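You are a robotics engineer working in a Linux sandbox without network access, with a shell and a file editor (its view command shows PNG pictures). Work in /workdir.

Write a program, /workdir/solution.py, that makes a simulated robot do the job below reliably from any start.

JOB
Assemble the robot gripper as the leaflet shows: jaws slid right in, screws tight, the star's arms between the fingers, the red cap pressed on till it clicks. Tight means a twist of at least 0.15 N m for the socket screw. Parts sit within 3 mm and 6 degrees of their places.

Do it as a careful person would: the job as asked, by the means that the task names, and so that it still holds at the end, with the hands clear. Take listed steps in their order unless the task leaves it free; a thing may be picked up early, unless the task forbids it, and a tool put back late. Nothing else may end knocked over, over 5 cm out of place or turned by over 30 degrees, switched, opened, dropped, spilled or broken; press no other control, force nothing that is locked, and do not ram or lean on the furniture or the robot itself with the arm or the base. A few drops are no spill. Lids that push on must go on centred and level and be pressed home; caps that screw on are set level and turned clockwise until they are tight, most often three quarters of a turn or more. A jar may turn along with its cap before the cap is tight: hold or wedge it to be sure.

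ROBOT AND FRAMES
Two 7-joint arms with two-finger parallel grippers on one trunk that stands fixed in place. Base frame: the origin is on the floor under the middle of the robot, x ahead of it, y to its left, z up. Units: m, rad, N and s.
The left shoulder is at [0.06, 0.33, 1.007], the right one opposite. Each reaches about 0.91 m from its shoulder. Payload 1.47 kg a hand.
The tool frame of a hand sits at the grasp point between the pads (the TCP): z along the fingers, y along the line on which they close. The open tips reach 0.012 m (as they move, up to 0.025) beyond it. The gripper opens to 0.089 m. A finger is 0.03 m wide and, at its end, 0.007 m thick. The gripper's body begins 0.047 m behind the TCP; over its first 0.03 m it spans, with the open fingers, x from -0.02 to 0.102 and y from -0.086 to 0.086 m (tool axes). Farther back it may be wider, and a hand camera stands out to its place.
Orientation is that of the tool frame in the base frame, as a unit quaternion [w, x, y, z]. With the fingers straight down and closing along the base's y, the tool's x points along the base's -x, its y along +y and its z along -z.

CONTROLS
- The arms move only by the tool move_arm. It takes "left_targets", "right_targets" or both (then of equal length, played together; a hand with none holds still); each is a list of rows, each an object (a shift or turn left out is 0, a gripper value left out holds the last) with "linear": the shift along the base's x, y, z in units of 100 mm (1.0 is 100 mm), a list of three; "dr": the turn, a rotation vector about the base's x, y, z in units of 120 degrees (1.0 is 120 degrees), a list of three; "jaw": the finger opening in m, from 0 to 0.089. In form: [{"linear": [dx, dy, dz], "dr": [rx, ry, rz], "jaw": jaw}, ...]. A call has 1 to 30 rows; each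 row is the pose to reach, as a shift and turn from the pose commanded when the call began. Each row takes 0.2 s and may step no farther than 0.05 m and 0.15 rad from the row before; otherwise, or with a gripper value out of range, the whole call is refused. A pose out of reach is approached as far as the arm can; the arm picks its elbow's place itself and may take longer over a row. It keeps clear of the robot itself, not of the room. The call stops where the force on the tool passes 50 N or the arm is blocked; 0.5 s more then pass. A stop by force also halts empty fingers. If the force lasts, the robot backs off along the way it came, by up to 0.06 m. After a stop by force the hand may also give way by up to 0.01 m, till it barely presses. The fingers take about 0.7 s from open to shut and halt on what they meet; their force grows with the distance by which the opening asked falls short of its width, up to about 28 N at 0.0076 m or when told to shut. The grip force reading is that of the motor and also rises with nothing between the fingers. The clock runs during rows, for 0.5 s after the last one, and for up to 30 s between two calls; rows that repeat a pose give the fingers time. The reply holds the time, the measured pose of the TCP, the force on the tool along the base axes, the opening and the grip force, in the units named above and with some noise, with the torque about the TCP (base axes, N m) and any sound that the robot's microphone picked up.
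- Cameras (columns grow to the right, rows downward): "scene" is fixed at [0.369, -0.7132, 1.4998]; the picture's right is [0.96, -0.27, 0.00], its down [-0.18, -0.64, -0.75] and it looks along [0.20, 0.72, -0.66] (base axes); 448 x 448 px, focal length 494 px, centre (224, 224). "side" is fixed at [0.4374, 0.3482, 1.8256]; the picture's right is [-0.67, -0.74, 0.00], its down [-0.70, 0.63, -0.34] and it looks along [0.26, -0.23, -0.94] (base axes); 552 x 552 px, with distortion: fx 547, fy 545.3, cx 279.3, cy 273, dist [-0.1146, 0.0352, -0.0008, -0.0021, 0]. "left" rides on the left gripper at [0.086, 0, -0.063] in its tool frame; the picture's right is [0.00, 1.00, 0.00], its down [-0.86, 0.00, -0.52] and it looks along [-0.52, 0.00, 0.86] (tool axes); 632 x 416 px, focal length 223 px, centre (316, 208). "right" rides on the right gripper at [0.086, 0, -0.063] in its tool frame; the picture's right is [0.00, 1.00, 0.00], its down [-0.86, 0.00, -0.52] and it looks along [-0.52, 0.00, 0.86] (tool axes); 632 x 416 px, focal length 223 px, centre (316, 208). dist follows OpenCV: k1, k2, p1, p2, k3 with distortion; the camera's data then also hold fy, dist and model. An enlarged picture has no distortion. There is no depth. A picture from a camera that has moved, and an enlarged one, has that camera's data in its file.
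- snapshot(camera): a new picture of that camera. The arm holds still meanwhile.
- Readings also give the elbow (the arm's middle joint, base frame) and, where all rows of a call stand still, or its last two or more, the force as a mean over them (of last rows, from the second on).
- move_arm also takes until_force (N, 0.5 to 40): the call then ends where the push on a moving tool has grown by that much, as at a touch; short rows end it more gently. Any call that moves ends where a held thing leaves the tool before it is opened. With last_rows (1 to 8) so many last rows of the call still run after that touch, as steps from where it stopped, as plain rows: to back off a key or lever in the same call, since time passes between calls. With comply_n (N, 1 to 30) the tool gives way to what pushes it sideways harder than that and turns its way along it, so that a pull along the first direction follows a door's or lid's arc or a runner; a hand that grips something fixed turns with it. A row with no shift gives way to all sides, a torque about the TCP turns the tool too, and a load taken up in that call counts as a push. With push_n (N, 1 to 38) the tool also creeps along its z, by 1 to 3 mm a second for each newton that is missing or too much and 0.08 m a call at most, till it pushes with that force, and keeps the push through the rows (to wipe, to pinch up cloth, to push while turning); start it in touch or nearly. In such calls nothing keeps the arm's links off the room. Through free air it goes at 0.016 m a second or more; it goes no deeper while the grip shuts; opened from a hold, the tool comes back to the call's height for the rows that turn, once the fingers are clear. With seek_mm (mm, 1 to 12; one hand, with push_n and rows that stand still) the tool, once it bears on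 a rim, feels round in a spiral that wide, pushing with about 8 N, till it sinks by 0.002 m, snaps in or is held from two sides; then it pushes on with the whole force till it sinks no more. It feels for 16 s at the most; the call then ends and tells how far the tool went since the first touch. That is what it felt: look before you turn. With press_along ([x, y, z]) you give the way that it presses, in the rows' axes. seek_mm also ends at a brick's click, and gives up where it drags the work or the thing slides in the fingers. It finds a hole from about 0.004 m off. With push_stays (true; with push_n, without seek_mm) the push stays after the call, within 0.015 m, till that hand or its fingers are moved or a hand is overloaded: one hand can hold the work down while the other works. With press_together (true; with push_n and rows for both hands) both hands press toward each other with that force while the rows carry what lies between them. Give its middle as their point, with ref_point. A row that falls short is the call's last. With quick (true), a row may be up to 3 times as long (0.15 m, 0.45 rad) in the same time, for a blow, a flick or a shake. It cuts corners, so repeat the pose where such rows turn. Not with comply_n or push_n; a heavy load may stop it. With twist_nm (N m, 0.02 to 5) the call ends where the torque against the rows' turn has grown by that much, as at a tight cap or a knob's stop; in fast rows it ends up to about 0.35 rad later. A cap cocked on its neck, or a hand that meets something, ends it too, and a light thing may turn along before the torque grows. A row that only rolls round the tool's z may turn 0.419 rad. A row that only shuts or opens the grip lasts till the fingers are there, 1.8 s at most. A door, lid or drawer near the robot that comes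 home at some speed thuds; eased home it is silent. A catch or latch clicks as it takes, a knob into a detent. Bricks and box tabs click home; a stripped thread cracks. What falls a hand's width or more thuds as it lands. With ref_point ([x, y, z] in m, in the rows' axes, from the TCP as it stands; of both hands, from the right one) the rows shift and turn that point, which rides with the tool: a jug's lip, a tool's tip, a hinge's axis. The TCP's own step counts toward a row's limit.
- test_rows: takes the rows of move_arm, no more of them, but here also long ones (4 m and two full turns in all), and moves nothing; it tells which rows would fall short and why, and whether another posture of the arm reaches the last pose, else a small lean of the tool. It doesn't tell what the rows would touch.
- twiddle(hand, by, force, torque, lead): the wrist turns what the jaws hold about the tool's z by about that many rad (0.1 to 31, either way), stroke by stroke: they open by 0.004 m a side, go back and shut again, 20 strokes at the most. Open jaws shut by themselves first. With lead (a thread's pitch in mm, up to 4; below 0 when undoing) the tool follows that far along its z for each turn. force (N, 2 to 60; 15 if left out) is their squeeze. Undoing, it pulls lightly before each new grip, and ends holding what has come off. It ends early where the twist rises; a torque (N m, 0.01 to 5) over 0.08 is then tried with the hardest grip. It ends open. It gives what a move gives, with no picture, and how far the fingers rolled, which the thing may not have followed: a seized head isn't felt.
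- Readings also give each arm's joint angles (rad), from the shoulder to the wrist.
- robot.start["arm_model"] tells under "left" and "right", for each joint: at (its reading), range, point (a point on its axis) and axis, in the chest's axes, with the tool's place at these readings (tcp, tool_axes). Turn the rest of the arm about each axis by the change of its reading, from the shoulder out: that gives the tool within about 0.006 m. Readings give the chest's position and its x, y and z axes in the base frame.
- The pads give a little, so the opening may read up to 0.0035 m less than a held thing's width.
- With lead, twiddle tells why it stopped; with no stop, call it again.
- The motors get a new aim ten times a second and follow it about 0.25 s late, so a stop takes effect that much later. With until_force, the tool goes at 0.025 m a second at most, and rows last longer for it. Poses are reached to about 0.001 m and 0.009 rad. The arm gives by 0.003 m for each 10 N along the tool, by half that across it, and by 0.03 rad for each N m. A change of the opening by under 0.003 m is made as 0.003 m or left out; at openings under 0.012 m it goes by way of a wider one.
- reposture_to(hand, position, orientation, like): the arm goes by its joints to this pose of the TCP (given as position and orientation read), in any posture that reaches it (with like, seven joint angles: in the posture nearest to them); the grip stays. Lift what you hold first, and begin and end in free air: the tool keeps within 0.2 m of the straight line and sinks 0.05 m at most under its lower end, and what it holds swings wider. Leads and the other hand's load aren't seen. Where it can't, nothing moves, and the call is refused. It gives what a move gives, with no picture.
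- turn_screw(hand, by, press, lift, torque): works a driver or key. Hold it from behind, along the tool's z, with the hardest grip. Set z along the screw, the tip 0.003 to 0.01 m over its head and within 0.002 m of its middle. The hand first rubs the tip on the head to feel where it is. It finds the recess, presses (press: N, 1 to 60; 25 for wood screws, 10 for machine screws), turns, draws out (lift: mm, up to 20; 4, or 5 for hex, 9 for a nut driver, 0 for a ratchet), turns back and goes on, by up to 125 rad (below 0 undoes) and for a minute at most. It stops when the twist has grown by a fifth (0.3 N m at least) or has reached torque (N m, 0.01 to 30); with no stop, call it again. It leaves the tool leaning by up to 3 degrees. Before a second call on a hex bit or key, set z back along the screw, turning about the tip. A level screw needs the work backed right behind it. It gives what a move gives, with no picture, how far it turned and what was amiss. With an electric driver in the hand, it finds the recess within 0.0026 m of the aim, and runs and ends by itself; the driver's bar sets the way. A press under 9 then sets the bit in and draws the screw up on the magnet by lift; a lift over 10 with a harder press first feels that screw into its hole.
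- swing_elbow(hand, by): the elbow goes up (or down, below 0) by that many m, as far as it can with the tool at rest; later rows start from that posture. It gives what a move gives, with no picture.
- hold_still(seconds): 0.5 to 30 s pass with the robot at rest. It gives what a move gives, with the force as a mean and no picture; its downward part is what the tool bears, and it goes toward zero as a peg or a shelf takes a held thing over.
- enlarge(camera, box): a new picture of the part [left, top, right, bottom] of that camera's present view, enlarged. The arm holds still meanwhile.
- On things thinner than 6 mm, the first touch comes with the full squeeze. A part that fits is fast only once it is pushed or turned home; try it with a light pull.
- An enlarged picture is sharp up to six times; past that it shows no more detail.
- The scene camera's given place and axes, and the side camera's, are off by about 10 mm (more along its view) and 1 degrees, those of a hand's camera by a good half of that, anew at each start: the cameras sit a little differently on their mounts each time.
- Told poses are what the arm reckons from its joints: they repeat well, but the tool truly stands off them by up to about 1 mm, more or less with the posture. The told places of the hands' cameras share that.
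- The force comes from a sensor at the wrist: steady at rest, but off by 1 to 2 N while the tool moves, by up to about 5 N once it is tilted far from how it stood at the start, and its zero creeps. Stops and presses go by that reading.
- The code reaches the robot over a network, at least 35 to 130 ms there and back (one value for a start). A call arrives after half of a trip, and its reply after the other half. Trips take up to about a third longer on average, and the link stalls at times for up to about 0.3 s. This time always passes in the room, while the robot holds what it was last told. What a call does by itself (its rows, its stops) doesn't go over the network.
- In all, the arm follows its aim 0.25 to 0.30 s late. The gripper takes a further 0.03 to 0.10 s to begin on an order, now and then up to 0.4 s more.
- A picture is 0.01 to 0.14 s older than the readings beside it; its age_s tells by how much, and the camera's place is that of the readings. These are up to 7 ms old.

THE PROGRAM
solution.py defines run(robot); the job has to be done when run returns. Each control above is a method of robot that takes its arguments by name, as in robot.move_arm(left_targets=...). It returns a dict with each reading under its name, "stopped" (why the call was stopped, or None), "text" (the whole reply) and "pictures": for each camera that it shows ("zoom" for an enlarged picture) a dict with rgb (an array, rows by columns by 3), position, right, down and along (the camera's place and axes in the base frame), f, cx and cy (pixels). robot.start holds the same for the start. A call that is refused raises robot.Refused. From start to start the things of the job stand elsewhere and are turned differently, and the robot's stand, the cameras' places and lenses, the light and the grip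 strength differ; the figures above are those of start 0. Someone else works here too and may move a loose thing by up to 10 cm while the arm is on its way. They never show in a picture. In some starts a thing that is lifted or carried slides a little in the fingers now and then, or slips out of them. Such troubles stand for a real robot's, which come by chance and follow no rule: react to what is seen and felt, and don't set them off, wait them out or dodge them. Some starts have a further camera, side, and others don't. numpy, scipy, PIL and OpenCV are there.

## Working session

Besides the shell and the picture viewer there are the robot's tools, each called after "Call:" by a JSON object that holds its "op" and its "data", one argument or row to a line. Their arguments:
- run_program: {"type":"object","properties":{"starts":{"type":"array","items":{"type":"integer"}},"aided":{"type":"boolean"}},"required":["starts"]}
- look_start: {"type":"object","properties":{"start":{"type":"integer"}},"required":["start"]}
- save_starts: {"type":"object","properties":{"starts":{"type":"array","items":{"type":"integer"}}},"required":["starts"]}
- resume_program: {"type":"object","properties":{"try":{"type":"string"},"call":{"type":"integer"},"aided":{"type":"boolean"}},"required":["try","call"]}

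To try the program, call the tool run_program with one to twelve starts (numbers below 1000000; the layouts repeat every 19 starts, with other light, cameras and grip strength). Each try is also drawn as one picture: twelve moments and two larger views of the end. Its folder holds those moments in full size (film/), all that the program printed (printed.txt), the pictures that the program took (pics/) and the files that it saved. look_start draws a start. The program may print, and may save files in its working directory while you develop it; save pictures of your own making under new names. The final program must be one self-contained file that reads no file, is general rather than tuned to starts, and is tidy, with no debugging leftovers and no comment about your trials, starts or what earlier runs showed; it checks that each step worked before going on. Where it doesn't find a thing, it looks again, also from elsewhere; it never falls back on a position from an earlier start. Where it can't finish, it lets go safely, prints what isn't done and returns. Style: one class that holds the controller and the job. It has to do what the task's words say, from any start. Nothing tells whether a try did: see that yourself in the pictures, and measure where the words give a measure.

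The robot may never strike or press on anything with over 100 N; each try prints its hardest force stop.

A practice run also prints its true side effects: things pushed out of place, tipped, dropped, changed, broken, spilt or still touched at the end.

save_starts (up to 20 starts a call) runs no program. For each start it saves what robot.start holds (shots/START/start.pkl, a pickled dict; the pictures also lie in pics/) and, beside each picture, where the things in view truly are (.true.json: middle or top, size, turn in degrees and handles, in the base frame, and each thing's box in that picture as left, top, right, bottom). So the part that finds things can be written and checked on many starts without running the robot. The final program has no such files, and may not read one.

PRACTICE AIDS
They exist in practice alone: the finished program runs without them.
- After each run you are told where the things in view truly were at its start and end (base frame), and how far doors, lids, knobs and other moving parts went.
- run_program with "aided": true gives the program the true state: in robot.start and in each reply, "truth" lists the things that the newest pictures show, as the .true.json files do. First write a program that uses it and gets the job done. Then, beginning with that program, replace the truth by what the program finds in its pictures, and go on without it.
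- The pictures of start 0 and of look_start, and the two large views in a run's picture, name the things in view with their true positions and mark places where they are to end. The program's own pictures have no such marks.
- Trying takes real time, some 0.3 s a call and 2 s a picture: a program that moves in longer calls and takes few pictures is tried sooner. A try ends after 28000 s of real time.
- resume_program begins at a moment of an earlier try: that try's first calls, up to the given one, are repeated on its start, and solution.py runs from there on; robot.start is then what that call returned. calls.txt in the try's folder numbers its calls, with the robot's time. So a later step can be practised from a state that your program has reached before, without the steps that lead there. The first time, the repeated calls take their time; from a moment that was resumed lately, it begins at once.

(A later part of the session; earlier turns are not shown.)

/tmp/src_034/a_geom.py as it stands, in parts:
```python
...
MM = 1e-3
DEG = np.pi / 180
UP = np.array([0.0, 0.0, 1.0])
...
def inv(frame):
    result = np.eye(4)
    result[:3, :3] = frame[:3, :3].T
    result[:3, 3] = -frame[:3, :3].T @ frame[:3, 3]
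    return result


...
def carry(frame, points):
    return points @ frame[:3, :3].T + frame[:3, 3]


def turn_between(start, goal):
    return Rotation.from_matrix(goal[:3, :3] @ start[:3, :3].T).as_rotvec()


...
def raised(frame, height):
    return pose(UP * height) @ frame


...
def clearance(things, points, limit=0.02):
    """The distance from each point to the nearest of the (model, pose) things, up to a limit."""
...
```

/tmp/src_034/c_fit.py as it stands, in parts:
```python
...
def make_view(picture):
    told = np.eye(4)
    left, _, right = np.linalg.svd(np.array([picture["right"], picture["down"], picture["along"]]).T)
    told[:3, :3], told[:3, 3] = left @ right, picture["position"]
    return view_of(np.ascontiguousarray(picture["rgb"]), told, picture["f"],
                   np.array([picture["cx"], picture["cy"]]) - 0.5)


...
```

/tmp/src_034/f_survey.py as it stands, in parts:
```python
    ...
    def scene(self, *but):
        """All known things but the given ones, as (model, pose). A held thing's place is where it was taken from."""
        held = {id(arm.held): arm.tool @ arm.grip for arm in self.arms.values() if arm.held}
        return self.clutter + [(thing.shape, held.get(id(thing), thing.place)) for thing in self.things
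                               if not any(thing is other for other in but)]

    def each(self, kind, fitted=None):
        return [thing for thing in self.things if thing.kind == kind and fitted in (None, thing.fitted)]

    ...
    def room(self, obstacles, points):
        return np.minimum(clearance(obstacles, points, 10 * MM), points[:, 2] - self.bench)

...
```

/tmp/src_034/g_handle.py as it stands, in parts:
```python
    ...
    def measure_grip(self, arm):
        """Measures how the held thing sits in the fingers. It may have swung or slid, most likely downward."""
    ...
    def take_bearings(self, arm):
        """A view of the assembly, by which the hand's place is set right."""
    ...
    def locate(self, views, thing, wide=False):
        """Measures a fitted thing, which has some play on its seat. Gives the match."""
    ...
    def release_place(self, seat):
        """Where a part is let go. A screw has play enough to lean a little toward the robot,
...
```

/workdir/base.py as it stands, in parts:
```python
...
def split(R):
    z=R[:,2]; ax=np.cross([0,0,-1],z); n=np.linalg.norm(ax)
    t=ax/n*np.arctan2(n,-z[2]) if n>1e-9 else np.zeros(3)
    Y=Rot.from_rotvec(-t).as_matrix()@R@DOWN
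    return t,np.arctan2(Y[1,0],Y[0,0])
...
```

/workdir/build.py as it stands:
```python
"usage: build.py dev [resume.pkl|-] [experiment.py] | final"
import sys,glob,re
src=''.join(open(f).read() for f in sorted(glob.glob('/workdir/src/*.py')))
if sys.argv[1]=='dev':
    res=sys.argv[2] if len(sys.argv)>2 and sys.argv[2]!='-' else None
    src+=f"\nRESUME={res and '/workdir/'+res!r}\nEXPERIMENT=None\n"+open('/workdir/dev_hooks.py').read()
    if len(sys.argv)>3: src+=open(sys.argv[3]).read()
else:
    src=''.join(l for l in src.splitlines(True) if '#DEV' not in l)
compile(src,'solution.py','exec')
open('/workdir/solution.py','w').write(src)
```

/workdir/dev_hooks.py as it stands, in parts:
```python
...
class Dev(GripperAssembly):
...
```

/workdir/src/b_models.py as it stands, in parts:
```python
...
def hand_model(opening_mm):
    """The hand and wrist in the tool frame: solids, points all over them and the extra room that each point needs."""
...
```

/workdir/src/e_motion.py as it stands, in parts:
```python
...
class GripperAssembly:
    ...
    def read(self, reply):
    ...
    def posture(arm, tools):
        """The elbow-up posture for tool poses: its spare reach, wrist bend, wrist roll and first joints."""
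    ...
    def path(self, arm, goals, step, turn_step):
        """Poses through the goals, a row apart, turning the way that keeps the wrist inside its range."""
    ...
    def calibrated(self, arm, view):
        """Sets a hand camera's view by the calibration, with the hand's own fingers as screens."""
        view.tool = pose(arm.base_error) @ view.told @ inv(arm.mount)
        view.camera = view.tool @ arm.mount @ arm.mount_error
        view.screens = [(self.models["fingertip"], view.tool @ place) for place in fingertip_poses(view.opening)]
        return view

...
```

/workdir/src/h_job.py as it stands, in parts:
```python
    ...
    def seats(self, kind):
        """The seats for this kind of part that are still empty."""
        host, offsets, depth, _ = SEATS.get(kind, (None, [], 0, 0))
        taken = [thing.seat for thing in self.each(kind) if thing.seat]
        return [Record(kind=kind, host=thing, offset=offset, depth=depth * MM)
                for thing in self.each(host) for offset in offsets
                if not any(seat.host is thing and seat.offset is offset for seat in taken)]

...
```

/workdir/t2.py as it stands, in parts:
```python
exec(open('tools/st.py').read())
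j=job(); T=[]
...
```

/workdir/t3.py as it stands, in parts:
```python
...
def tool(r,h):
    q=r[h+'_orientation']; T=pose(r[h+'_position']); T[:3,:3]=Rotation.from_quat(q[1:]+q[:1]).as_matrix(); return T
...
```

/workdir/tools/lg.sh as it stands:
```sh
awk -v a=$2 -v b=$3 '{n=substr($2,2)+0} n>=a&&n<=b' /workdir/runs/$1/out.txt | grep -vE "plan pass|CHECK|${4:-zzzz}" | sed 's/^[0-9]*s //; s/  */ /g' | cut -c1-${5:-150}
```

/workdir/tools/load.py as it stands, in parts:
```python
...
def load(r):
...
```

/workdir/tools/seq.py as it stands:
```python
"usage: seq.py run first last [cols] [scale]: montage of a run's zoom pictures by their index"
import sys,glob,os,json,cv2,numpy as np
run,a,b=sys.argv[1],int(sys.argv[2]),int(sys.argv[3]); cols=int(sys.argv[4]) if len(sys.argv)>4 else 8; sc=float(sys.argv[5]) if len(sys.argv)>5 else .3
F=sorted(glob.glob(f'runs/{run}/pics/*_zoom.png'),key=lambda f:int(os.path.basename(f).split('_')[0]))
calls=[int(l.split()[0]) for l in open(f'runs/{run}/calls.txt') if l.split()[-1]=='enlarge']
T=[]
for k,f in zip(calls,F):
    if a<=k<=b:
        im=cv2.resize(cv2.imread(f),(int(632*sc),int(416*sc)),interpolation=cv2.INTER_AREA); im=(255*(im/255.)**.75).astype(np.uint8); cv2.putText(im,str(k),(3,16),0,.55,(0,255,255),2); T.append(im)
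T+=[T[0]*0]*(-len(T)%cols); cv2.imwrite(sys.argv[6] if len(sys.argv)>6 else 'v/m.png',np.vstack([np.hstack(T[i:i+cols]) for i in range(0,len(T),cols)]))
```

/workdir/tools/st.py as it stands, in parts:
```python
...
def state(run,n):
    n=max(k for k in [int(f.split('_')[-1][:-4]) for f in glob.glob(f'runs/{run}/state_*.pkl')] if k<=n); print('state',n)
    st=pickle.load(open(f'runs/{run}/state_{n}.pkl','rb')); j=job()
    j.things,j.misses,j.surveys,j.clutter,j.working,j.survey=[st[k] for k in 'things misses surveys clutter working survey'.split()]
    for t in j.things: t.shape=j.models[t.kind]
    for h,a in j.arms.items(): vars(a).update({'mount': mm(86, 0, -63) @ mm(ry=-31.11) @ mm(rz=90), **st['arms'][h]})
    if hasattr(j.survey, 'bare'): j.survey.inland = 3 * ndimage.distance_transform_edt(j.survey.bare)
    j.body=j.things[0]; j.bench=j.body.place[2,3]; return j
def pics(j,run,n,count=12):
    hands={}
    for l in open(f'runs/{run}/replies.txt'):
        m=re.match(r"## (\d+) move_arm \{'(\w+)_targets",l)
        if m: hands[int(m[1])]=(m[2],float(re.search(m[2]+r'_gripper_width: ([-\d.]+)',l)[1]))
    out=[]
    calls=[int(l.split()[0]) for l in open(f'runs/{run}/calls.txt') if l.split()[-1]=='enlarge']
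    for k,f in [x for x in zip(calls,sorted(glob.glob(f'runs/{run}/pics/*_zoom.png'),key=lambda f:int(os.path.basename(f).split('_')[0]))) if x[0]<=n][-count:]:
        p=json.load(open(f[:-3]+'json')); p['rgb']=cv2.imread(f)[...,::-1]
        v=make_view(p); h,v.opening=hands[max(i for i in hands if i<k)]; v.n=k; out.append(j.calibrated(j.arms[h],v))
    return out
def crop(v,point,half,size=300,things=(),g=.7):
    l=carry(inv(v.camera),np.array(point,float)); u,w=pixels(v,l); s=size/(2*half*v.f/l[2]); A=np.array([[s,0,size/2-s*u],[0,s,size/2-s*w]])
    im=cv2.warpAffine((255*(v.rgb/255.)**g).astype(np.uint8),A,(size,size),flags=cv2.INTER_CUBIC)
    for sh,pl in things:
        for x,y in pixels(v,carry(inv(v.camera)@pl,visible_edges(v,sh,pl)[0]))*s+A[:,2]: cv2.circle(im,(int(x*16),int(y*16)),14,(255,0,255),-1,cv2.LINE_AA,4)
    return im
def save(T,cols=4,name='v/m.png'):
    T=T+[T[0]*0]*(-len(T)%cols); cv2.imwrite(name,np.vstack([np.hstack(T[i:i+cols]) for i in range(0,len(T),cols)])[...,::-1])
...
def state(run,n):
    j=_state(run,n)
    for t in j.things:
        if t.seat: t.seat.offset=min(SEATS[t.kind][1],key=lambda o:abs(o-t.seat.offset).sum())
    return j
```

View /workdir/v/m.png

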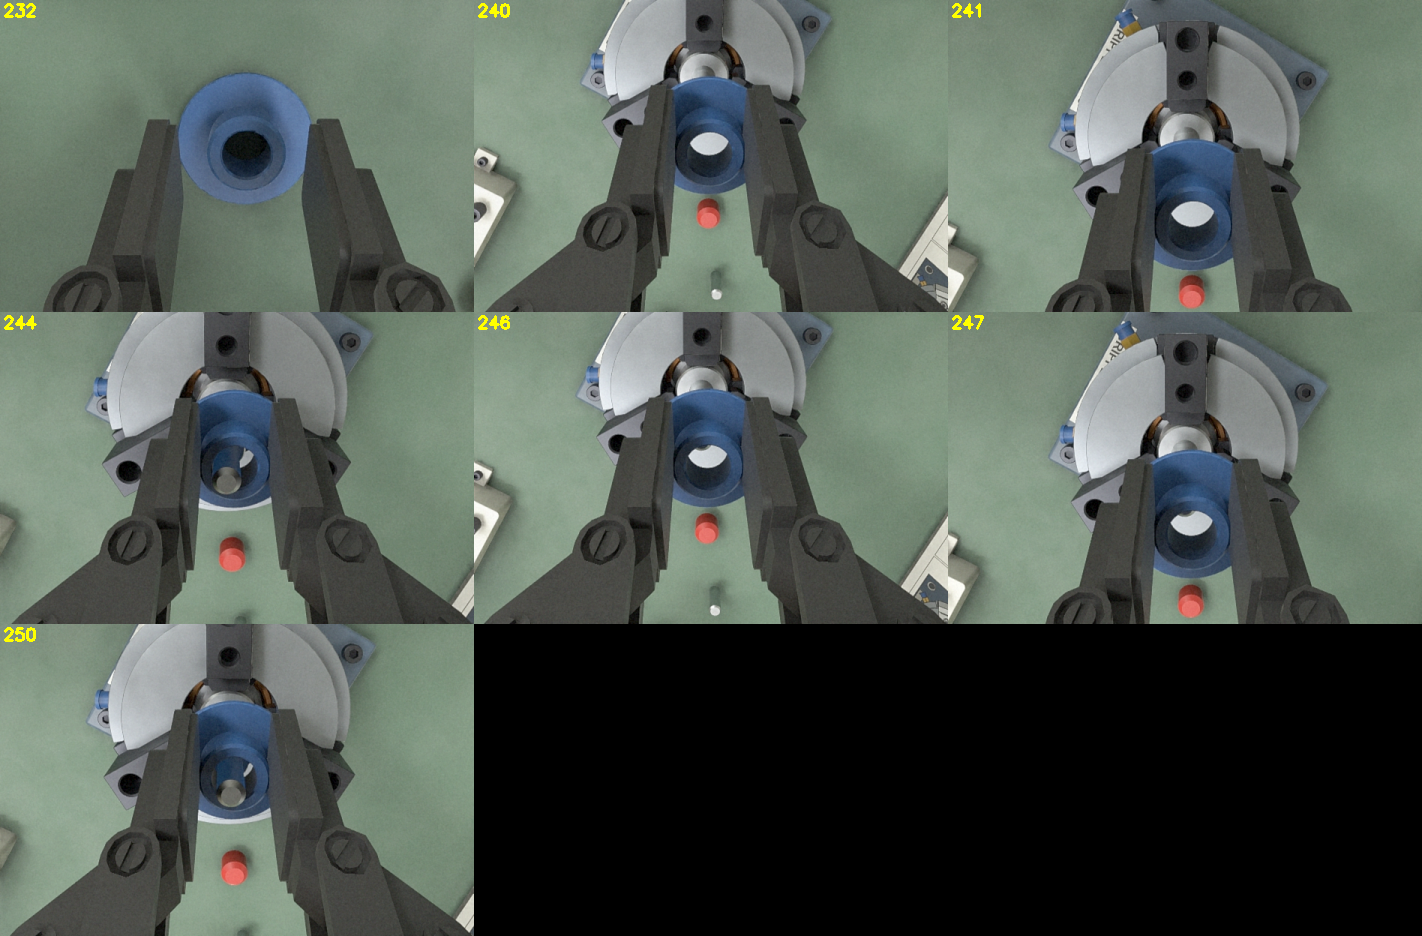

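View /workdir/v/m2.png

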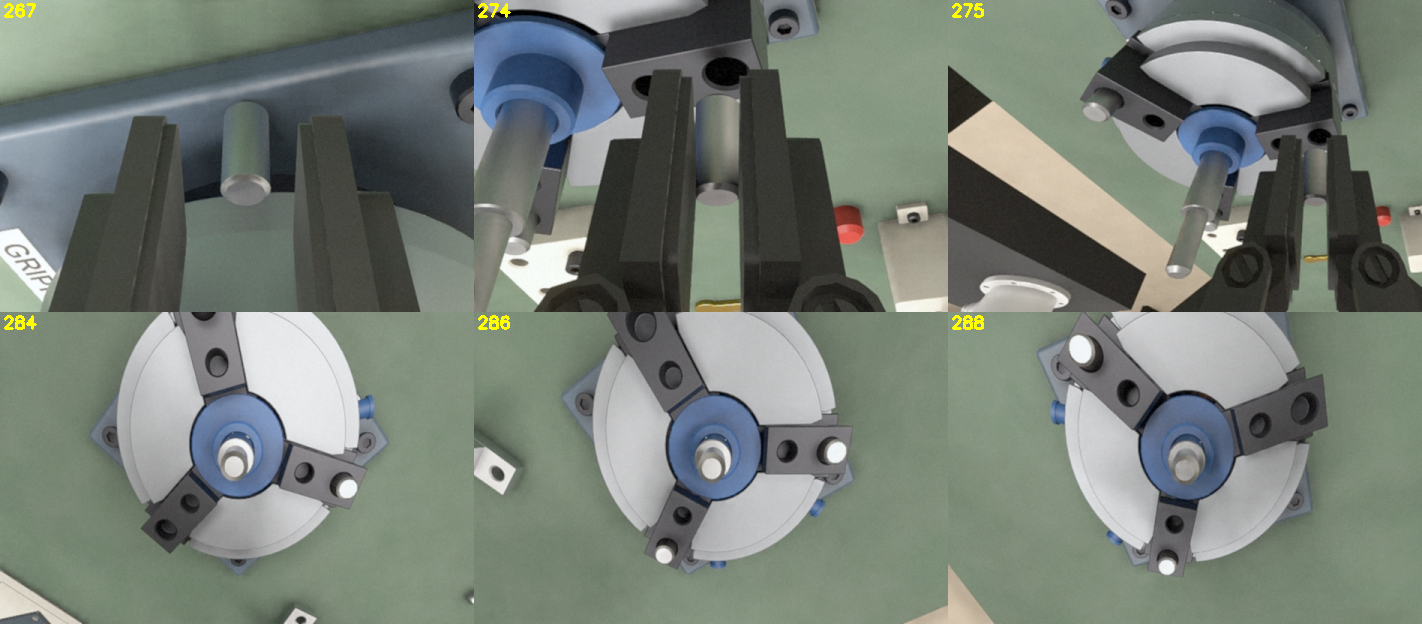

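```bash
cd /workdir && cp solution.py /tmp/final_035.py && cp -r src /tmp/src_035 && cat tools/off.py && cat src/c_fit.py
```

```text
import glob,pickle,sys,time
sys.path.insert(0,'tools')
from show import sheet,gamma
exec(''.join(open(f).read() for f in sorted(glob.glob('src/*.py'))))
np.set_printoptions(precision=3,suppress=True,linewidth=200)
class Off(GripperAssembly):
    def note(s,*a): print(*a)
    def show(s,*a): pass
def job(n=0):
    return Off(Record(start=pickle.load(open(f'shots/{n}/start.pkl','rb'))))


# ---------------------------------------------------------------- fitting models to pictures

def view_of(rgb, camera, focal_length, centre):
    """A picture with its camera and its colour gradients (in thousandths)."""
    smooth = cv2.GaussianBlur(np.sqrt(rgb.astype(np.float32) + 8), (0, 0), 0.8)
    dx, dy = (cv2.Scharr(smooth, -1, 1 - k, k, scale=1000 / 32).astype(np.int16) for k in (0, 1))
    return Record(rgb=rgb, told=camera, camera=camera, f=focal_length, centre=centre, size=np.array(rgb.shape[1::-1]),
                  dx=dx, dy=dy, screens=[], edges=None, colours=None)


def make_view(picture):
    told = np.eye(4)
    left, _, right = np.linalg.svd(np.array([picture["right"], picture["down"], picture["along"]]).T)
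    told[:3, :3], told[:3, 3] = left @ right, picture["position"]
    return view_of(np.ascontiguousarray(picture["rgb"]), told, picture["f"],
                   np.array([picture["cx"], picture["cy"]]) - 0.5)


def pixels(view, points):
    """Pixels of points given in the camera's frame."""
    return view.centre + view.f * points[..., :2] / np.maximum(points[..., 2:], 1e-3)


def in_picture(view, spots, border=3):
    return ((spots > border) & (spots < view.size - 1 - border)).all(-1)


def sample(image, spots):
    spots = spots.astype(np.float32)
    return cv2.remap(image, spots, None, cv2.INTER_LINEAR, borderMode=cv2.BORDER_REPLICATE).astype(np.float32)


def screened(points, eye, screens, margin):
    """Which points (base frame) are hidden by any of the (model, pose) screens."""
    hidden = np.zeros(len(points), bool)
    rays = points - eye
    for shape, place in screens:
        middle = carry(place, shape.middle) - eye
        share = np.clip(rays @ middle / (rays * rays).sum(1), 0, 1)
        near = np.flatnonzero((norm(rays * share[:, None] - middle) < shape.radius + 2 * MM) & ~hidden)
        if len(near):
            back = inv(place)
            hidden[near] = hidden_by(shape, carry(back, points[near]), carry(back, eye), margin)
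    return hidden


def visible_edges(view, shape, place, screens=()):
    """The model's edge points and tangents that this view shows."""
    eye = carry(inv(place), view.camera[:3, 3])
    points, tangents = edges_from(shape, eye)
    shown = in_picture(view, pixels(view, carry(inv(view.camera) @ place, points)))
    points, tangents = points[shown], tangents[shown]
    shown = ~hidden_by(shape, points, eye, -0.25 * MM)
    points, tangents = points[shown], tangents[shown]
    fingers = [screen for screen in view.screens if screen[1] is not place]
    shown = ~screened(carry(place, points), view.camera[:3, 3], screens, -0.2 * MM)
    shown &= ~screened(carry(place, points), view.camera[:3, 3], fingers, 0.7 * MM)
    return points[shown], tangents[shown]


def trace_edges(view, seen_as, points, tangents, reach):
    """Searches across each projected edge point for the picture's edges, up to `reach` metres away."""
    local = carry(seen_as, points)
    spots = pixels(view, local)
    along = pixels(view, carry(seen_as, points + tangents * MM)) - spots
    scale = view.f / local[:, 2]
    weight = np.minimum(norm(along) / (scale * MM), 1)
    along /= norm(along)[:, None] + 1e-9
    across = along[:, ::-1] * (-1, 1)
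    half = int(np.clip(reach * np.median(scale), 4, 70))
    offsets = np.arange(-half, half + 1.0)
    lines = spots[:, None] + offsets[:, None] * across[:, None]
    stride = np.clip(0.3 * MM * np.median(scale), 0.5, 2.0)
    dx, dy = (sum(sample(image, lines + k * stride * along[:, None]) for k in (-1.5, -0.5, 0.5, 1.5)) / 4000
              for image in (view.dx, view.dy))
    rise = norm(dx * across[:, None, :1] + dy * across[:, None, 1:])
    askew = norm(dx * along[:, None, :1] + dy * along[:, None, 1:])
    before, here, after = rise[:, :-2], rise[:, 1:-1], rise[:, 2:]
    where = offsets[1:-1] + np.clip(0.5 * (after - before) / (2 * here - before - after + 1e-9), -0.5, 0.5)
    floor = 0.12 + 0.25 * ndimage.maximum_filter1d(rise, 9, axis=1)[:, 1:-1]
    clean = np.maximum(here - 1.2 * askew[:, 1:-1], 0) * ((here >= before) & (here > after))
    strength = clean ** 3 / (clean ** 3 + floor ** 3)
    best = np.argsort(-strength, axis=1)[:, :8]
    return Record(view=view, points=points, spots=spots, across=across, scale=scale, weight=weight,
                  where=np.take_along_axis(where, best, 1), strength=np.take_along_axis(strength, best, 1))


def edge_shift(trace, seen_as):
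    return ((pixels(trace.view, carry(seen_as, trace.points)) - trace.spots) * trace.across).sum(1)


def edge_pull(trace, shift, blur):
    """How far (pixels) each edge point is from the picture's edges near it, and how sure that is."""
    width = np.maximum(blur * trace.scale, 0.9)[:, None]
    apart = trace.where - shift[:, None]
    pull = trace.strength * np.exp(-0.5 * (apart / width) ** 2)
    return (pull * apart).sum(1) / (pull.sum(1) + 1e-9), pull.max(1)


def fit(terms, spread, blurs):
    """Finds the numbers that lay models' edges on the pictures' edges.

    A term is (view, model, screens, places); places(numbers) gives the camera's and the model's pose.
    `spread` is how far each number is expected to be from zero, `blurs` the shrinking search widths
    in mm. Gives the numbers and, for each term, (edge points that match, edge points in view).
    """
    spread = np.array(spread, float)
    numbers = np.zeros(len(spread))
    traces = []

    def seen_as(places, values):
        camera, place = places(values)
        return inv(camera) @ place

    for blur in np.array(blurs) * MM:
        traces = []
        for view, shape, screens, places in terms:
            view.camera, place = places(numbers)
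            edges = visible_edges(view, shape, place, screens)
            traces.append(trace_edges(view, seen_as(places, numbers), *edges, 3.5 * blur)
                          if len(edges[0]) > 5 else None)
        for shrink in (1, 1, 0.85, 0.7, 0.6, 0.5):
            stiffness, drive = np.diag(spread ** -2), -numbers / spread ** 2
            for trace, (_, _, _, places) in zip(traces, terms):
                if trace is None:
                    continue
                shift = edge_shift(trace, seen_as(places, numbers))
                slope = np.array([edge_shift(trace, seen_as(places, numbers + step)) - shift
                                  for step in np.eye(len(spread)) * 1e-5]) / 1e-5
                error, sure = edge_pull(trace, shift, blur * shrink)
                noise = 3 * np.maximum(blur * shrink * trace.scale, 0.9)
                weight = trace.weight * sure / (sure + 0.3) / noise ** 2
                stiffness += (slope * weight) @ slope.T
                drive += (slope * weight) @ error
            numbers = numbers + 1.3 * np.linalg.solve(stiffness, drive)
    matches = np.zeros((len(terms), 2))
    for k, (trace, (_, _, _, places)) in enumerate(zip(traces, terms)):
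        if trace is not None:
            sure = edge_pull(trace, edge_shift(trace, seen_as(places, numbers)), 0.3 * MM)[1]
            matches[k] = trace.weight @ sure, trace.weight.sum()
    return numbers, matches


def best_of(fits):
    """Of several (pose, match), the one that matches best."""
    return max(fits, key=lambda result: result[1])


def fit_place(views, shape, place, spread, blurs, screens=(), axes=None):
    """Refines one thing's pose. `spread` is (mm, mm, mm, degrees, degrees, degrees) along and about
    the given axes (the base's, at the thing, if none). Gives the pose and the share of matching edges."""
    axes = pose(place[:3, 3]) if axes is None else axes
    rest = inv(axes) @ place
    spread = np.array(spread) * np.repeat((MM, DEG), 3)
    free = np.eye(6)[spread > 0]

    def moved(numbers):
        return axes @ pose(*(numbers @ free).reshape(2, 3)) @ rest

    terms = [(view, shape, screens, lambda numbers, camera=view.camera: (camera, moved(numbers)))
             for view in views]
    numbers, matches = fit(terms, spread[spread > 0], blurs)
    return rigid(moved(numbers)), matches[:, 0].sum() / (matches[:, 1].sum() + 5)


def blemish(view, shape, place, screens):
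    """The share of a model's plain faces over which sharp edges run in the picture."""
    seen_as = inv(view.camera) @ place
    skin = shape.skin[~hidden_by(shape, shape.skin, inv(seen_as)[:3, 3], -0.25 * MM)]
    skin = skin[~screened(carry(place, skin), view.camera[:3, 3], screens + view.screens, 0)]
    spots, edges = (pixels(view, carry(seen_as, points)) for points in (skin, visible_edges(view, shape, place)[0]))
    scale = MM * view.f / carry(seen_as, shape.middle)[2]
    plain = in_picture(view, spots) & (norm(spots[:, None] - edges).min(1, initial=np.inf) > 1.8 * scale)
    detail = abs(ndimage.gaussian_laplace(np.sqrt(view.rgb.mean(2) + 8), 1.2))
    columns, rows = spots[plain].astype(int).T
    return (ndimage.maximum_filter(detail, int(1.2 * scale) + 1)[rows, columns] > 0.25).sum() / (plain.sum() + 3)
```

```bash
cd /workdir && cat > e1.py <<'EOF'
_left=Dev.steps_left
Dev.steps_left=lambda s: [] if len(s.each('dowel',fitted=True))==3 or s.reply['clock']>900 else _left(s)
EOF
python3 build.py dev - e1.py
```

```text
(no output)
```

Call:
{"op": "run_program", "data": {
  "starts": [33,34],
  "aided": true
}}

```text
start 33: the program ran to its end; ended at 825 s after 356 calls; force stops 0; side effects: none; picture: runs/037_start33/film.png
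truly, at the start (base frame, m): bronze guide sleeve middle [0.541, 0.222, 0.752], turned 73.0 degrees; piston middle [0.702, 0.216, 0.796], turned 27.0 degrees; blue chip cover middle [0.815, -0.148, 0.748], turned -43.0 degrees; black base jaw middle [0.576, 0.012, 0.755], turned 35.0 degrees; dowel pin middle [0.486, 0.034, 0.751], turned 140.0 degrees; aluminium finger middle [0.614, 0.103, 0.771], turned 19.0 degrees; black base jaw middle [0.519, 0.114, 0.755], turned 148.0 degrees; dowel pin middle [0.777, -0.28, 0.751], turned 135.0 degrees; aluminium finger middle [0.678, 0.131, 0.771], turned 115.0 degrees; black base jaw middle [0.535, 0.297, 0.755], turned -101.0 degrees; dowel pin middle [0.501, -0.362, 0.751], turned 131.0 degrees; aluminium finger middle [0.775, 0.254, 0.771], turned -102.0 degrees; brass pusher star middle [0.703, -0.495, 0.747], turned -105.0 degrees; socket screw middle [0.565, -0.305, 0.758], turned -90.0 degrees; socket screw middle [0.565, -0.345, 0.758], turned -90.0 degrees; socket screw middle [0.565, -0.385, 0.758], turned -90.0 degrees
truly, at the end (base frame, m): bronze guide sleeve middle [0.66, -0.101, 0.792], turned 19.0 degrees; piston middle [0.66, -0.101, 0.835], turned 69.0 degrees; blue chip cover middle [0.66, -0.1, 0.832], turned 5.0 degrees; black base jaw middle [0.7, -0.101, 0.821], turned 0.0 degrees; dowel pin middle [0.633, -0.147, 0.836], turned 110.0 degrees; aluminium finger middle [0.614, 0.103, 0.771], turned 19.0 degrees; black base jaw middle [0.64, -0.134, 0.821], turned -120.0 degrees; dowel pin middle [0.633, -0.054, 0.836], turned 172.0 degrees; aluminium finger middle [0.678, 0.131, 0.771], turned 115.0 degrees; black base jaw middle [0.64, -0.067, 0.821], turned 120.0 degrees; dowel pin middle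 [0.714, -0.1, 0.836], turned 11.0 degrees; aluminium finger middle [0.775, 0.254, 0.771], turned -102.0 degrees; brass pusher star middle [0.703, -0.495, 0.747], turned -105.0 degrees; socket screw middle [0.565, -0.305, 0.758], turned -90.0 degrees; socket screw middle [0.565, -0.345, 0.758], turned -90.0 degrees; socket screw middle [0.565, -0.385, 0.758], turned -90.0 degrees
Setback: the cover does not go in
The gripper is assembled.

start 34: the program ran to its end; ended at 709 s after 278 calls; force stops 0; side effects: none; picture: runs/037_start34/film.png
truly, at the start (base frame, m): bronze guide sleeve middle [0.777, -0.035, 0.752], turned -178.0 degrees; piston middle [0.736, 0.084, 0.796], turned -53.0 degrees; blue chip cover middle [0.69, -0.158, 0.748], turned -86.0 degrees; black base jaw middle [0.448, 0.056, 0.755], turned 34.0 degrees; dowel pin middle [0.619, 0.066, 0.763], turned 79.0 degrees; aluminium finger middle [0.683, 0.149, 0.771], turned 18.0 degrees; black base jaw middle [0.492, 0.15, 0.755], turned -163.0 degrees; dowel pin middle [0.641, -0.184, 0.751], turned 132.0 degrees; aluminium finger middle [0.701, 0.209, 0.771], turned 127.0 degrees; black base jaw middle [0.458, 0.269, 0.755], turned -108.0 degrees; dowel pin middle [0.599, -0.439, 0.751], turned 7.0 degrees; aluminium finger middle [0.531, 0.377, 0.771], turned -127.0 degrees; brass pusher star middle [0.592, -0.343, 0.747], turned -95.0 degrees; socket screw middle [0.515, -0.205, 0.758], turned -90.0 degrees; socket screw middle [0.515, -0.245, 0.758], turned -90.0 degrees; socket screw middle [0.515, -0.285, 0.758], turned -90.0 degrees
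truly, at the end (base frame, m): bronze guide sleeve middle [0.611, 0.0, 0.792], turned -30.0 degrees; piston middle [0.611, 0.0, 0.835], turned -75.0 degrees; blue chip cover middle [0.61, 0.0, 0.832], turned 26.0 degrees; black base jaw middle [0.591, -0.033, 0.821], turned -120.0 degrees; dowel pin middle [0.664, 0.0, 0.836], turned 70.0 degrees; aluminium finger middle [0.683, 0.149, 0.771], turned 18.0 degrees; black base jaw middle [0.591, 0.033, 0.821], turned 120.0 degrees; dowel pin middle [0.583, -0.046, 0.836], turned 154.0 degrees; aluminium finger middle [0.701, 0.209, 0.771], turned 127.0 degrees; black base jaw middle [0.649, 0.0, 0.821], turned 1.0 degrees; dowel pin middle [0.584, 0.045, 0.836], turned 75.0 degrees; aluminium finger middle [0.531, 0.377, 0.771], turned -127.0 degrees; brass pusher star middle [0.592, -0.343, 0.747], turned -95.0 degrees; socket screw middle [0.515, -0.205, 0.758], turned -90.0 degrees; socket screw middle [0.515, -0.245, 0.758], turned -90.0 degrees; socket screw middle [0.515, -0.285, 0.758], turned -90.0 degrees
The gripper is assembled.
```

```bash
cd /workdir && cp /tmp/final_035.py solution.py && n=$(grep "FIT cover" runs/037_start33/out.txt | head -1 | awk '{print substr($2,2)}'); sh tools/lg.sh 037_start33 $n $((n+50)) "way" 190; echo; n=$(grep "FIT dowel" runs/037_start34/out.txt | tail -1 | awk '{print substr($2,2)}'); sh tools/lg.sh 037_start34 $n $((n+30)) "zzz" 190; echo; grep -h "locate piston" runs/03[347]*/out.txt | awk '{print}' | sed 's/.*locate piston//' | cut -c1-50 | awk '{m=$7; if (m<0.55) print}' | head -40
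```

```text
#160 locate jaw [0.17 -0.54 0.00 0.00 0.00 0.27] 0.65 truth [0.698, -0.101, 0.821] yaw 0.0 tilt 0 [0.806, 0.837]
#160 FIT cover [0.817 -0.146 0.741] 1.00
#164 inspect cover [-0.56 0.28 -0.43] 0.67 6.28
#164 sunk -1.28 0.0000
#164 plan right 3.14 0.0100 0.99 22.00 False
#167 before [-0.86 0.64 -0.43 0.00 -0.00 -0.00] 0.62
#169 closed 0.0236 0.0240 [-0.4 0.0 3.0] [1.0 -0.1 -1.6 -0.1 -0.0 0.1]
#174 grip [0.54 -0.27 0.31 -0.01 0.61 0.13] 0.63 0.63 0.0236
#175 bearings [-0.09 -0.90 0.21] 0.67 [0.67 0.85 -0.56]
#175 locate piston [-0.45 -0.32 -0.02 -0.08 -0.74 -0.00] 0.28 truth [0.66, -0.101, 0.835] yaw 69.0 tilt 0 [0.78, 0.891]
#177 insert True [0.5 -0.0 43.0 -0.0 0.3 0.2] [-0.30 0.00 0.40] 
#178 grip [-0.12 0.37 -0.08 -0.02 -0.27 -0.19] 0.60 0.60 0.0236
#180 grip [-0.06 0.05 -0.05 -0.08 -0.14 -0.05] 0.61 0.61 0.0236
#181 bearings [-0.19 0.15 -0.16] 0.68 [0.58 -0.05 -0.35]
#181 locate piston [-0.45 -0.27 -0.01 0.09 -0.45 0.00] 0.26 truth [0.66, -0.101, 0.835] yaw 69.0 tilt 0 [0.78, 0.891]
#183 insert True [0.0 -0.2 42.0 0.0 -0.2 -0.1] [-0.60 -0.40 0.20] 
#184 grip [-0.08 -0.06 -0.05 -0.07 -0.14 0.01] 0.60 0.60 0.0236
#186 grip [-0.10 -0.11 -0.03 -0.12 -0.02 0.02] 0.63 0.63 0.0236
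#187 bearings [0.13 0.05 -0.05] 0.69 [0.39 0.10 -0.51]
#187 locate piston [-0.51 -0.24 -0.01 0.37 -0.60 0.00] 0.29 truth [0.66, -0.101, 0.835] yaw 69.0 tilt 0 [0.78, 0.891]
#189 insert True [0.4 -0.6 42.2 -0.0 -0.1 -0.1] [-0.90 -0.70 0.30] 
#190 grip [0.07 0.21 0.01 -0.09 -0.01 -0.13] 0.59 0.59 0.0236
#192 grip [-0.06 -0.07 -0.04 -0.13 -0.13 0.00] 0.63 0.63 0.0236
#193 bearings [0.08 -0.06 -0.22] 0.66 [0.53 0.16 -0.56]
#193 locate piston [-0.42 -0.20 -0.00 0.33 -0.59 -0.00] 0.28 truth [0.66, -0.101, 0.835] yaw 69.0 tilt 0 [0.78, 0.891]
#195 insert True [0.3 0.1 41.9 -0.2 0.3 -0.0] [-0.40 -0.40 0.40] 
#196 grip [0.22 0.32 0.04 -0.07 -0.04 -0.19] 0.63 0.63 0.0236
#198 grip [-0.19 -0.03 -0.07 -0.09 -0.11 -0.01] 0.64 0.64 0.0236
#199 bearings [-0.30 -0.20 0.28] 0.69 [0.61 0.10 -0.78]
#199 locate piston [-0.47 -0.22 -0.01 0.38 -0.51 -0.00] 0.28 truth [0.66, -0.101, 0.835] yaw 69.0 tilt 0 [0.78, 0.891]
#201 insert True [-0.6 -0.6 41.5 -0.2 0.3 0.1] [-0.80 -0.50 0.40] 
#202 grip [-0.22 -0.03 -0.09 -0.09 -0.16 -0.00] 0.60 0.60 0.0236
#204 grip [0.39 0.37 0.16 -0.06 0.25 -0.21] 0.64 0.64 0.0236
#205 bearings [0.19 -0.06 -0.10] 0.66 [0.31 -0.10 -0.50]
#205 locate piston [-0.44 -0.15 -0.00 0.46 -0.54 0.00] 0.27 truth [0.66, -0.101, 0.835] yaw 69.0 tilt 0 [0.78, 0.891]
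#207 insert True [-0.2 -0.0 41.5 0.2 -0.0 0.1] [-1.2 -0.5 0.8] 
#208 grip [-0.51 -0.02 -0.25 -0.05 -0.49 -0.00] 0.60 0.60 0.0236
#210 grip [-0.44 -0.18 -0.12 -0.10 -0.05 0.07] 0.64 0.64 0.0236

#256 locate dowel [0.19 -0.05 -0.18 0.00 0.00 0.00] 0.70 truth [0.584, 0.045, 0.836] yaw 75.0 tilt 0 [0.825, 0.847]
#256 FIT dowel [0.620 0.067 0.751] 1.00
#261 inspect dowel [-0.28 0.32 0.52] 0.66 8.00
#261 sunk -12.64 0.0126
#261 plan left 3.76 0.0065 2.12 7.00 False
#264 before [-0.01 -0.08 -0.16 0.00 0.00 0.00] 0.82
#266 closed 0.0101 0.0100 [0.00 -0.30 0.30] [-0.33 0.21 0.37 -0.25 0.19 0.08]
#267 way [88.8 88.8 89.8]
#271 grip [0.29 0.66 0.12 -0.08 -0.09 -0.37] 0.67 0.67 0.0101
#272 bearings [-0.89 -0.19 -0.76] 0.72 [-0.25 -0.35 0.63]
#272 locate jaw [-0.26 -0.08 0.00 0.00 0.00 0.25] 0.53 truth [0.649, 0.0, 0.821] yaw 0.0 tilt 0 [0.806, 0.837]
#274 insert False [0.44 0.36 -0.43 -0.12 -0.26 -0.11] [0.0 0.6 2.1] 
#277 locate dowel [-0.33 0.35 -0.53 0.00 0.00 0.00] 0.74 truth [0.664, 0.0, 0.836] yaw 70.0 tilt 0 [0.825, 0.847]

 [-0.30 -0.04 -0.02 0.35 -0.44 0.00] 0.26 
 [-0.13 0.08 0.03 0.00 -0.37 -0.00] 0.38 
 [0.05 -0.03 -0.03 0.07 0.34 -0.00] 0.51 
 [-0.50 0.32 0.14 -0.28 -0.80 -0.00] 0.37 
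 [-0.10 0.15 -0.05 -0.63 -0.33 0.00] 0.16 
 [0.07 -0.11 -0.02 0.31 0.20 -0.00] 0.44 
 [0.19 -0.51 -0.07 0.56 0.05 -0.00] 0.41 
 [-0.05 -0.18 0.02 0.22 -0.14 -0.00] 0.43 
 [0.04 -0.01 -0.04 0.04 0.14 -0.00] 0.41 
 [-0.04 -0.04 0.00 0.08 0.08 -0.00] 0.19 
 [-0.23 0.17 -0.02 -0.62 -0.74 -0.00] 0.17 
 [0.03 0.09 -0.03 -0.10 0.13 0.00] 0.50 
 [-0.01 0.02 0.00 0.01 -0.02 0.00] 0.26 
 [-0.18 0.10 0.03 -0.11 0.10 -0.00] 0.52 
 [0.17 -0.43 0.19 0.71 0.20 0.00] 0.52 
 [0.33 -0.15 -0.04 0.21 0.14 0.00] 0.46 
 [-0.08 0.05 0.00 -0.26 -0.43 0.00] 0.0816 
 [-0.08 0.02 0.04 -0.20 -0.45 -0.00] 0.34 
 [-0.02 0.03 0.02 -0.30 -0.17 0.00] 0.17 
 [-0.03 0.02 0.03 -0.21 -0.24 -0.00] 0.18 
 [-0.01 -0.03 0.00 -0.22 -0.16 0.00] 0.15 
 [-0.03 -0.05 0.01 0.30 -0.20 -0.00] 0.32 
 [-0.04 -0.05 0.02 0.27 -0.21 -0.00] 0.30 
 [0.01 -0.08 0.01 0.18 -0.00 0.00] 0.19 
 [-0.23 -0.39 0.13 0.49 -0.40 0.00] 0.40 
 [-0.29 0.15 0.15 -0.40 -0.55 -0.00] 0.51 
 [0.01 -0.17 -0.01 0.45 0.14 0.00] 0.47 
 [0.01 0.01 -0.00 0.10 -0.03 0.00] 0.42 
 [-0.02 -0.17 0.07 0.16 -0.07 0.00] 0.47 
 [-0.03 -0.01 0.01 -0.09 -0.08 0.00] 0.51 
 [0.03 0.00 0.00 0.06 0.08 0.00] 0.36 
 [-0.03 -0.18 -0.01 0.30 -0.03 -0.00] 0.33 
 [-0.10 -0.24 -0.02 0.25 0.11 0.00] 0.35 
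 [-0.07 -0.18 -0.01 0.24 0.08 -0.00] 0.35 
 [-0.06 -0.17 0.01 0.50 -0.25 -0.00] 0.23 
 [0.02 0.02 -0.00 -0.08 0.09 0.00] 0.0860 
 [-0.24 0.33 0.12 -0.14 -0.60 -0.00] 0.50 
 [-0.02 -0.19 0.01 0.41 0.01 -0.00] 0.53 
 [-0.22 0.07 0.04 -0.29 -0.94 -0.00] 0.16 
 [-0.04 0.07 0.01 0.02 -0.16 -0.00] 0.46 
```

```bash
cd /workdir && cat > /tmp/k2.py <<'EOF'
exec(open('tools/st.py').read())
j=state('037_start34',256)
run='036_start34'
F=sorted(glob.glob(f'runs/{run}/pics/*_zoom.png'),key=lambda f:int(os.path.basename(f).split('_')[0]))
calls=[int(l.split()[0]) for l in open(f'runs/{run}/calls.txt') if l.split()[-1]=='enlarge']
arm=j.arms['left']
def V(n,op):
    f=F[calls.index(n)]; p=json.load(open(f[:-3]+'json')); p['rgb']=cv2.imread(f)[...,::-1]; v=make_view(p); v.opening=op; return j.calibrated(arm,v)
v=V(274,.0101); w=V(275,.0101)
arm.tool=v.tool; arm.opening=.0101
seat=j.seats('dowel')[0]; exp=raised(j.release_place(seat),0.024)
arm.held=j.each('dowel',False)[0]; arm.grip=inv(arm.tool)@exp
print(arm.tool, arm.grip[:3,3]/MM, np.arccos(-arm.tool[2,2])/DEG, j.posture(arm,arm.tool))
j.look_at=lambda *a:v; j.look=lambda *a:w
j.apart=lambda axes,a,b: np.r_[(b - a)[:3, 3] @ axes[:3, :3] / MM, turn_between(a, b) @ axes[:3, :3] / DEG]
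j.truth=lambda *a:''
j.measure_grip(arm); got=arm.tool@arm.grip
T=[crop(v,carry(exp,UP*.011),.025,450,[(arm.held.shape,p)]) for p in (exp,got)]
j.take_bearings(arm); j.locate([w],seat.host)
T.append(crop(w,carry(exp,UP*-.011),.035,450,[(seat.host.shape,seat.host.place)]))
save(T,3)
hand=hand_model(10)
for h in (24,16,8,0):
    t=raised(j.release_place(seat),h*MM)@inv(arm.grip); P=carry(t,hand.points); r=j.room(j.scene(arm.held),P); print(h,r.min(),hand.points[r.argmin()],P[r.argmin()], clearance(j.clutter,P,0.1).min())
EOF
python3 /tmp/k2.py
```

```text
state 256
[[ 0.256  0.966 -0.034  0.666]
 [ 0.959 -0.258 -0.116  0.016]
 [-0.121 -0.003 -0.993  0.886]
 [ 0.     0.     0.     1.   ]] [-10.328   2.036  39.882] 6.941519937895522 namespace(spare=np.float64(0.03460333553376249), bearing=np.float64(-0.439864080704556), lift=np.float64(0.5596933196310915), dip=np.float64(-0.32157709640784243), wrist=array([0.604, 0.074, 1.13 ]), bend=np.float64(1.2326317737125834), roll=np.float64(1.7087368137802235))
  grip [  1.278  -0.928 -22.73   -0.696  10.26    0.466] 0.3108930493430725 0.6147936695383579 0.0101
  bearings [-0.715 -0.26  -0.859] 0.6866821426469096 [-0.248 -0.352  0.634]
  locate jaw [-1.081 -0.077  0.     0.     0.     0.215] 0.5145795702368433 
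24 0.0005416745586842957 [0.005 0.007 0.025] [0.672 0.009 0.837] 0.1
16 -0.004523012287787582 [-0.005 -0.01   0.025] [0.653 0.005 0.832] 0.1
8 -0.005520000000000001 [-0.014 -0.007  0.024] [ 0.653 -0.004  0.827] 0.1
0 -0.005308556253837535 [-0.015 -0.01   0.023] [ 0.651 -0.004  0.82 ] 0.1
```

View /workdir/v/m.png

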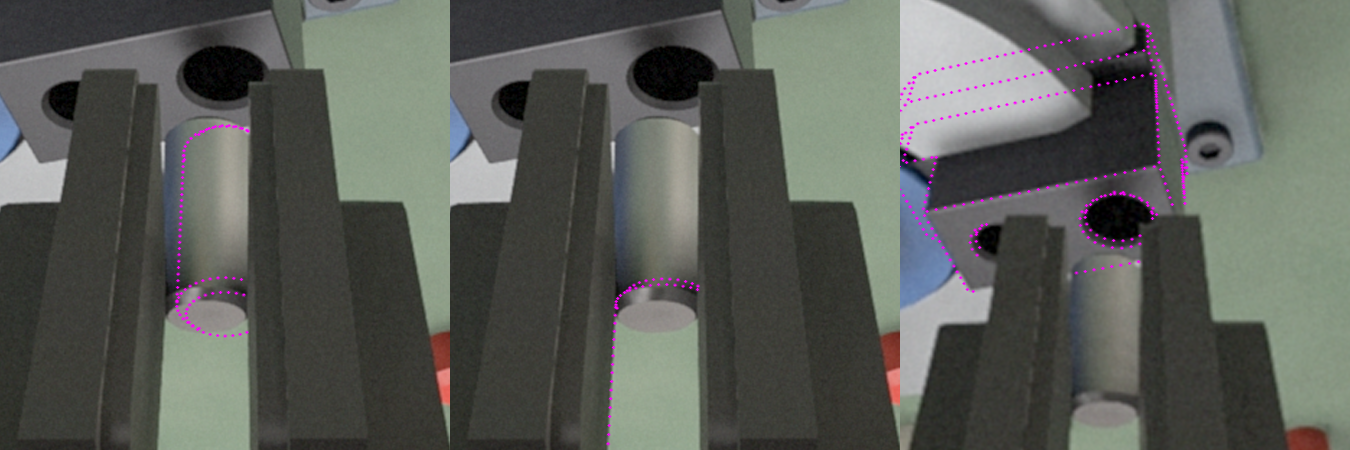

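```bash
cd /workdir && python3 - <<'EOF'
import glob,re
for f in sorted(glob.glob('runs/03[0-47]_*/out.txt')):
    kind=''
    for l in open(f):
        if ' FIT ' in l: kind=l.split()[3]
        m=re.search(r'(#\d+)\s+grip \[(.*?)\] (\S+) (\S+)',l)
        if m and m[3]!=m[4]: print(f.split('/')[1],kind,m[1],'['+m[2]+']',m[3],m[4])
        if 'early touch' in l: print(f.split('/')[1],kind,l.strip())
EOF
sed -i 's/^print(arm.tool, arm.grip/arm.grip[1,3]=float(sys.argv[1])*MM; exp=arm.tool@arm.grip\nprint(arm.grip/; s/, j.posture(arm,arm.tool))/)/' /tmp/k2.py; for y in 0 0.6 -0.6; do python3 /tmp/k2.py $y | grep grip; done
```

```text
030_start16 piston #254 [-0.1 0.7 1.7 -0.1 0.2 -0.3] 0.39 0.52
030_start5 piston #270 [-10.5 -0.7 15.6 0.2 -18.4 -0.2] 0.17 0.62
030_start5 screw #542 [6.6 -0.0 4.4 0.1 39.5 -0.0] 0.58 0.84
030_start5 screw #554 [-4.8 -0.0 -0.5 0.3 -27.2 -0.1] 0.26 0.53
030_start5 key #1197 [-25.1 -0.1 -5.4 0.4 -11.6 -0.3] 0.23 0.34
030_start5 key #1222 [20.3 0.0 24.7 1.7 15.5 -1.4] 0.37 0.70
030_start5 key #1327 [4.0 -0.1 21.7 0.2 8.5 -0.1] 0.56 0.81
030_start5 key #1459 [-3.9 -0.2 -3.6 0.2 -5.7 0.1] 0.11 0.76
030_start7 screw #343 [-3.5 -0.9 1.7 0.0 -1.2 0.5] 0.57 0.66
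030_start7 key #1290 [1.2 0.1 20.6 -0.0 6.0 -0.0] 0.14 0.75
030_start7 key #1602 [-0.9 -0.0 4.5 -0.1 6.3 0.2] 0.40 0.59
032_start5 key #200 [8.6 0.7 33.1 0.1 14.3 -0.6] 0.28 0.50
033_start0 finger #318 [9.2 -0.1 -0.3 0.2 19.6 -0.1] 0.19 0.55
033_start0 finger #324 [6.9 0.2 -8.0 -0.1 -0.4 0.1] 0.0521 0.46
033_start0 finger #374 [-1.8 0.2 1.5 0.1 -0.6 -0.4] 0.57 0.66
033_start13 finger #302 [4.0 0.2 -2.2 -0.1 22.2 0.1] 0.34 0.63
033_start13 finger #307 [0.7 -0.1 10.9 0.1 -14.1 -0.1] 0.25 0.67
033_start13 key #472 [-10.5 0.8 -10.6 0.4 7.6 0.1] 0.40 0.62
033_start18 finger #423 [-8.1 0.0 12.3 -0.3 -3.0 -0.0] 0.28 0.65
033_start4 screw #309 [-11.6 0.1 11.4 -0.0 -0.3 -0.0] 0.39 0.52
033_start7 screw #345 [-3.1 -0.2 2.6 -0.0 -0.7 0.2] 0.58 0.68
034_start23 dowel #294 [1.0 0.4 -2.4 -0.3 0.3 -0.3] 0.47 0.81
034_start23 finger #357 [-1.6 0.1 2.5 0.1 -2.5 0.1] 0.51 0.71
034_start23 key #1044 [-0.2 -0.3 -5.5 0.0 4.5 -0.1] 0.58 0.81
034_start23 key #1528 [1.4 0.4 9.3 -0.1 2.9 -0.2] 0.33 0.81
034_start25 finger 957s #418   early touch 0.0219
034_start25 finger #420 [-3.1 0.2 0.1 -0.1 -0.1 0.1] 0.50 0.70
034_start30 piston #114 [-0.9 0.3 12.8 0.0 -0.3 -0.0] 0.31 0.55
034_start30 jaw #134 [1.7 0.4 3.9 -0.0 4.3 -0.0] 0.33 0.65
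  grip [ 2.668 -0.005 -0.44   0.208  9.068 -0.077] 0.4131571865276197 0.6240187237506126 0.0101
  grip [ 2.752 -0.542 -0.496  0.315  9.118  0.207] 0.40561266098748705 0.6384836097913784 0.0101
  grip [ 2.457  0.505 -0.28   0.075  8.957 -0.348] 0.44526581827460726 0.6215691246562042 0.0101
```

```bash
cd /workdir && python3 tools/seq.py 036_start34 323 520 12 .19 v/m2.png; python3 tools/seq.py 036_start34 290 300 3 .75
```

```text
(no output)
```

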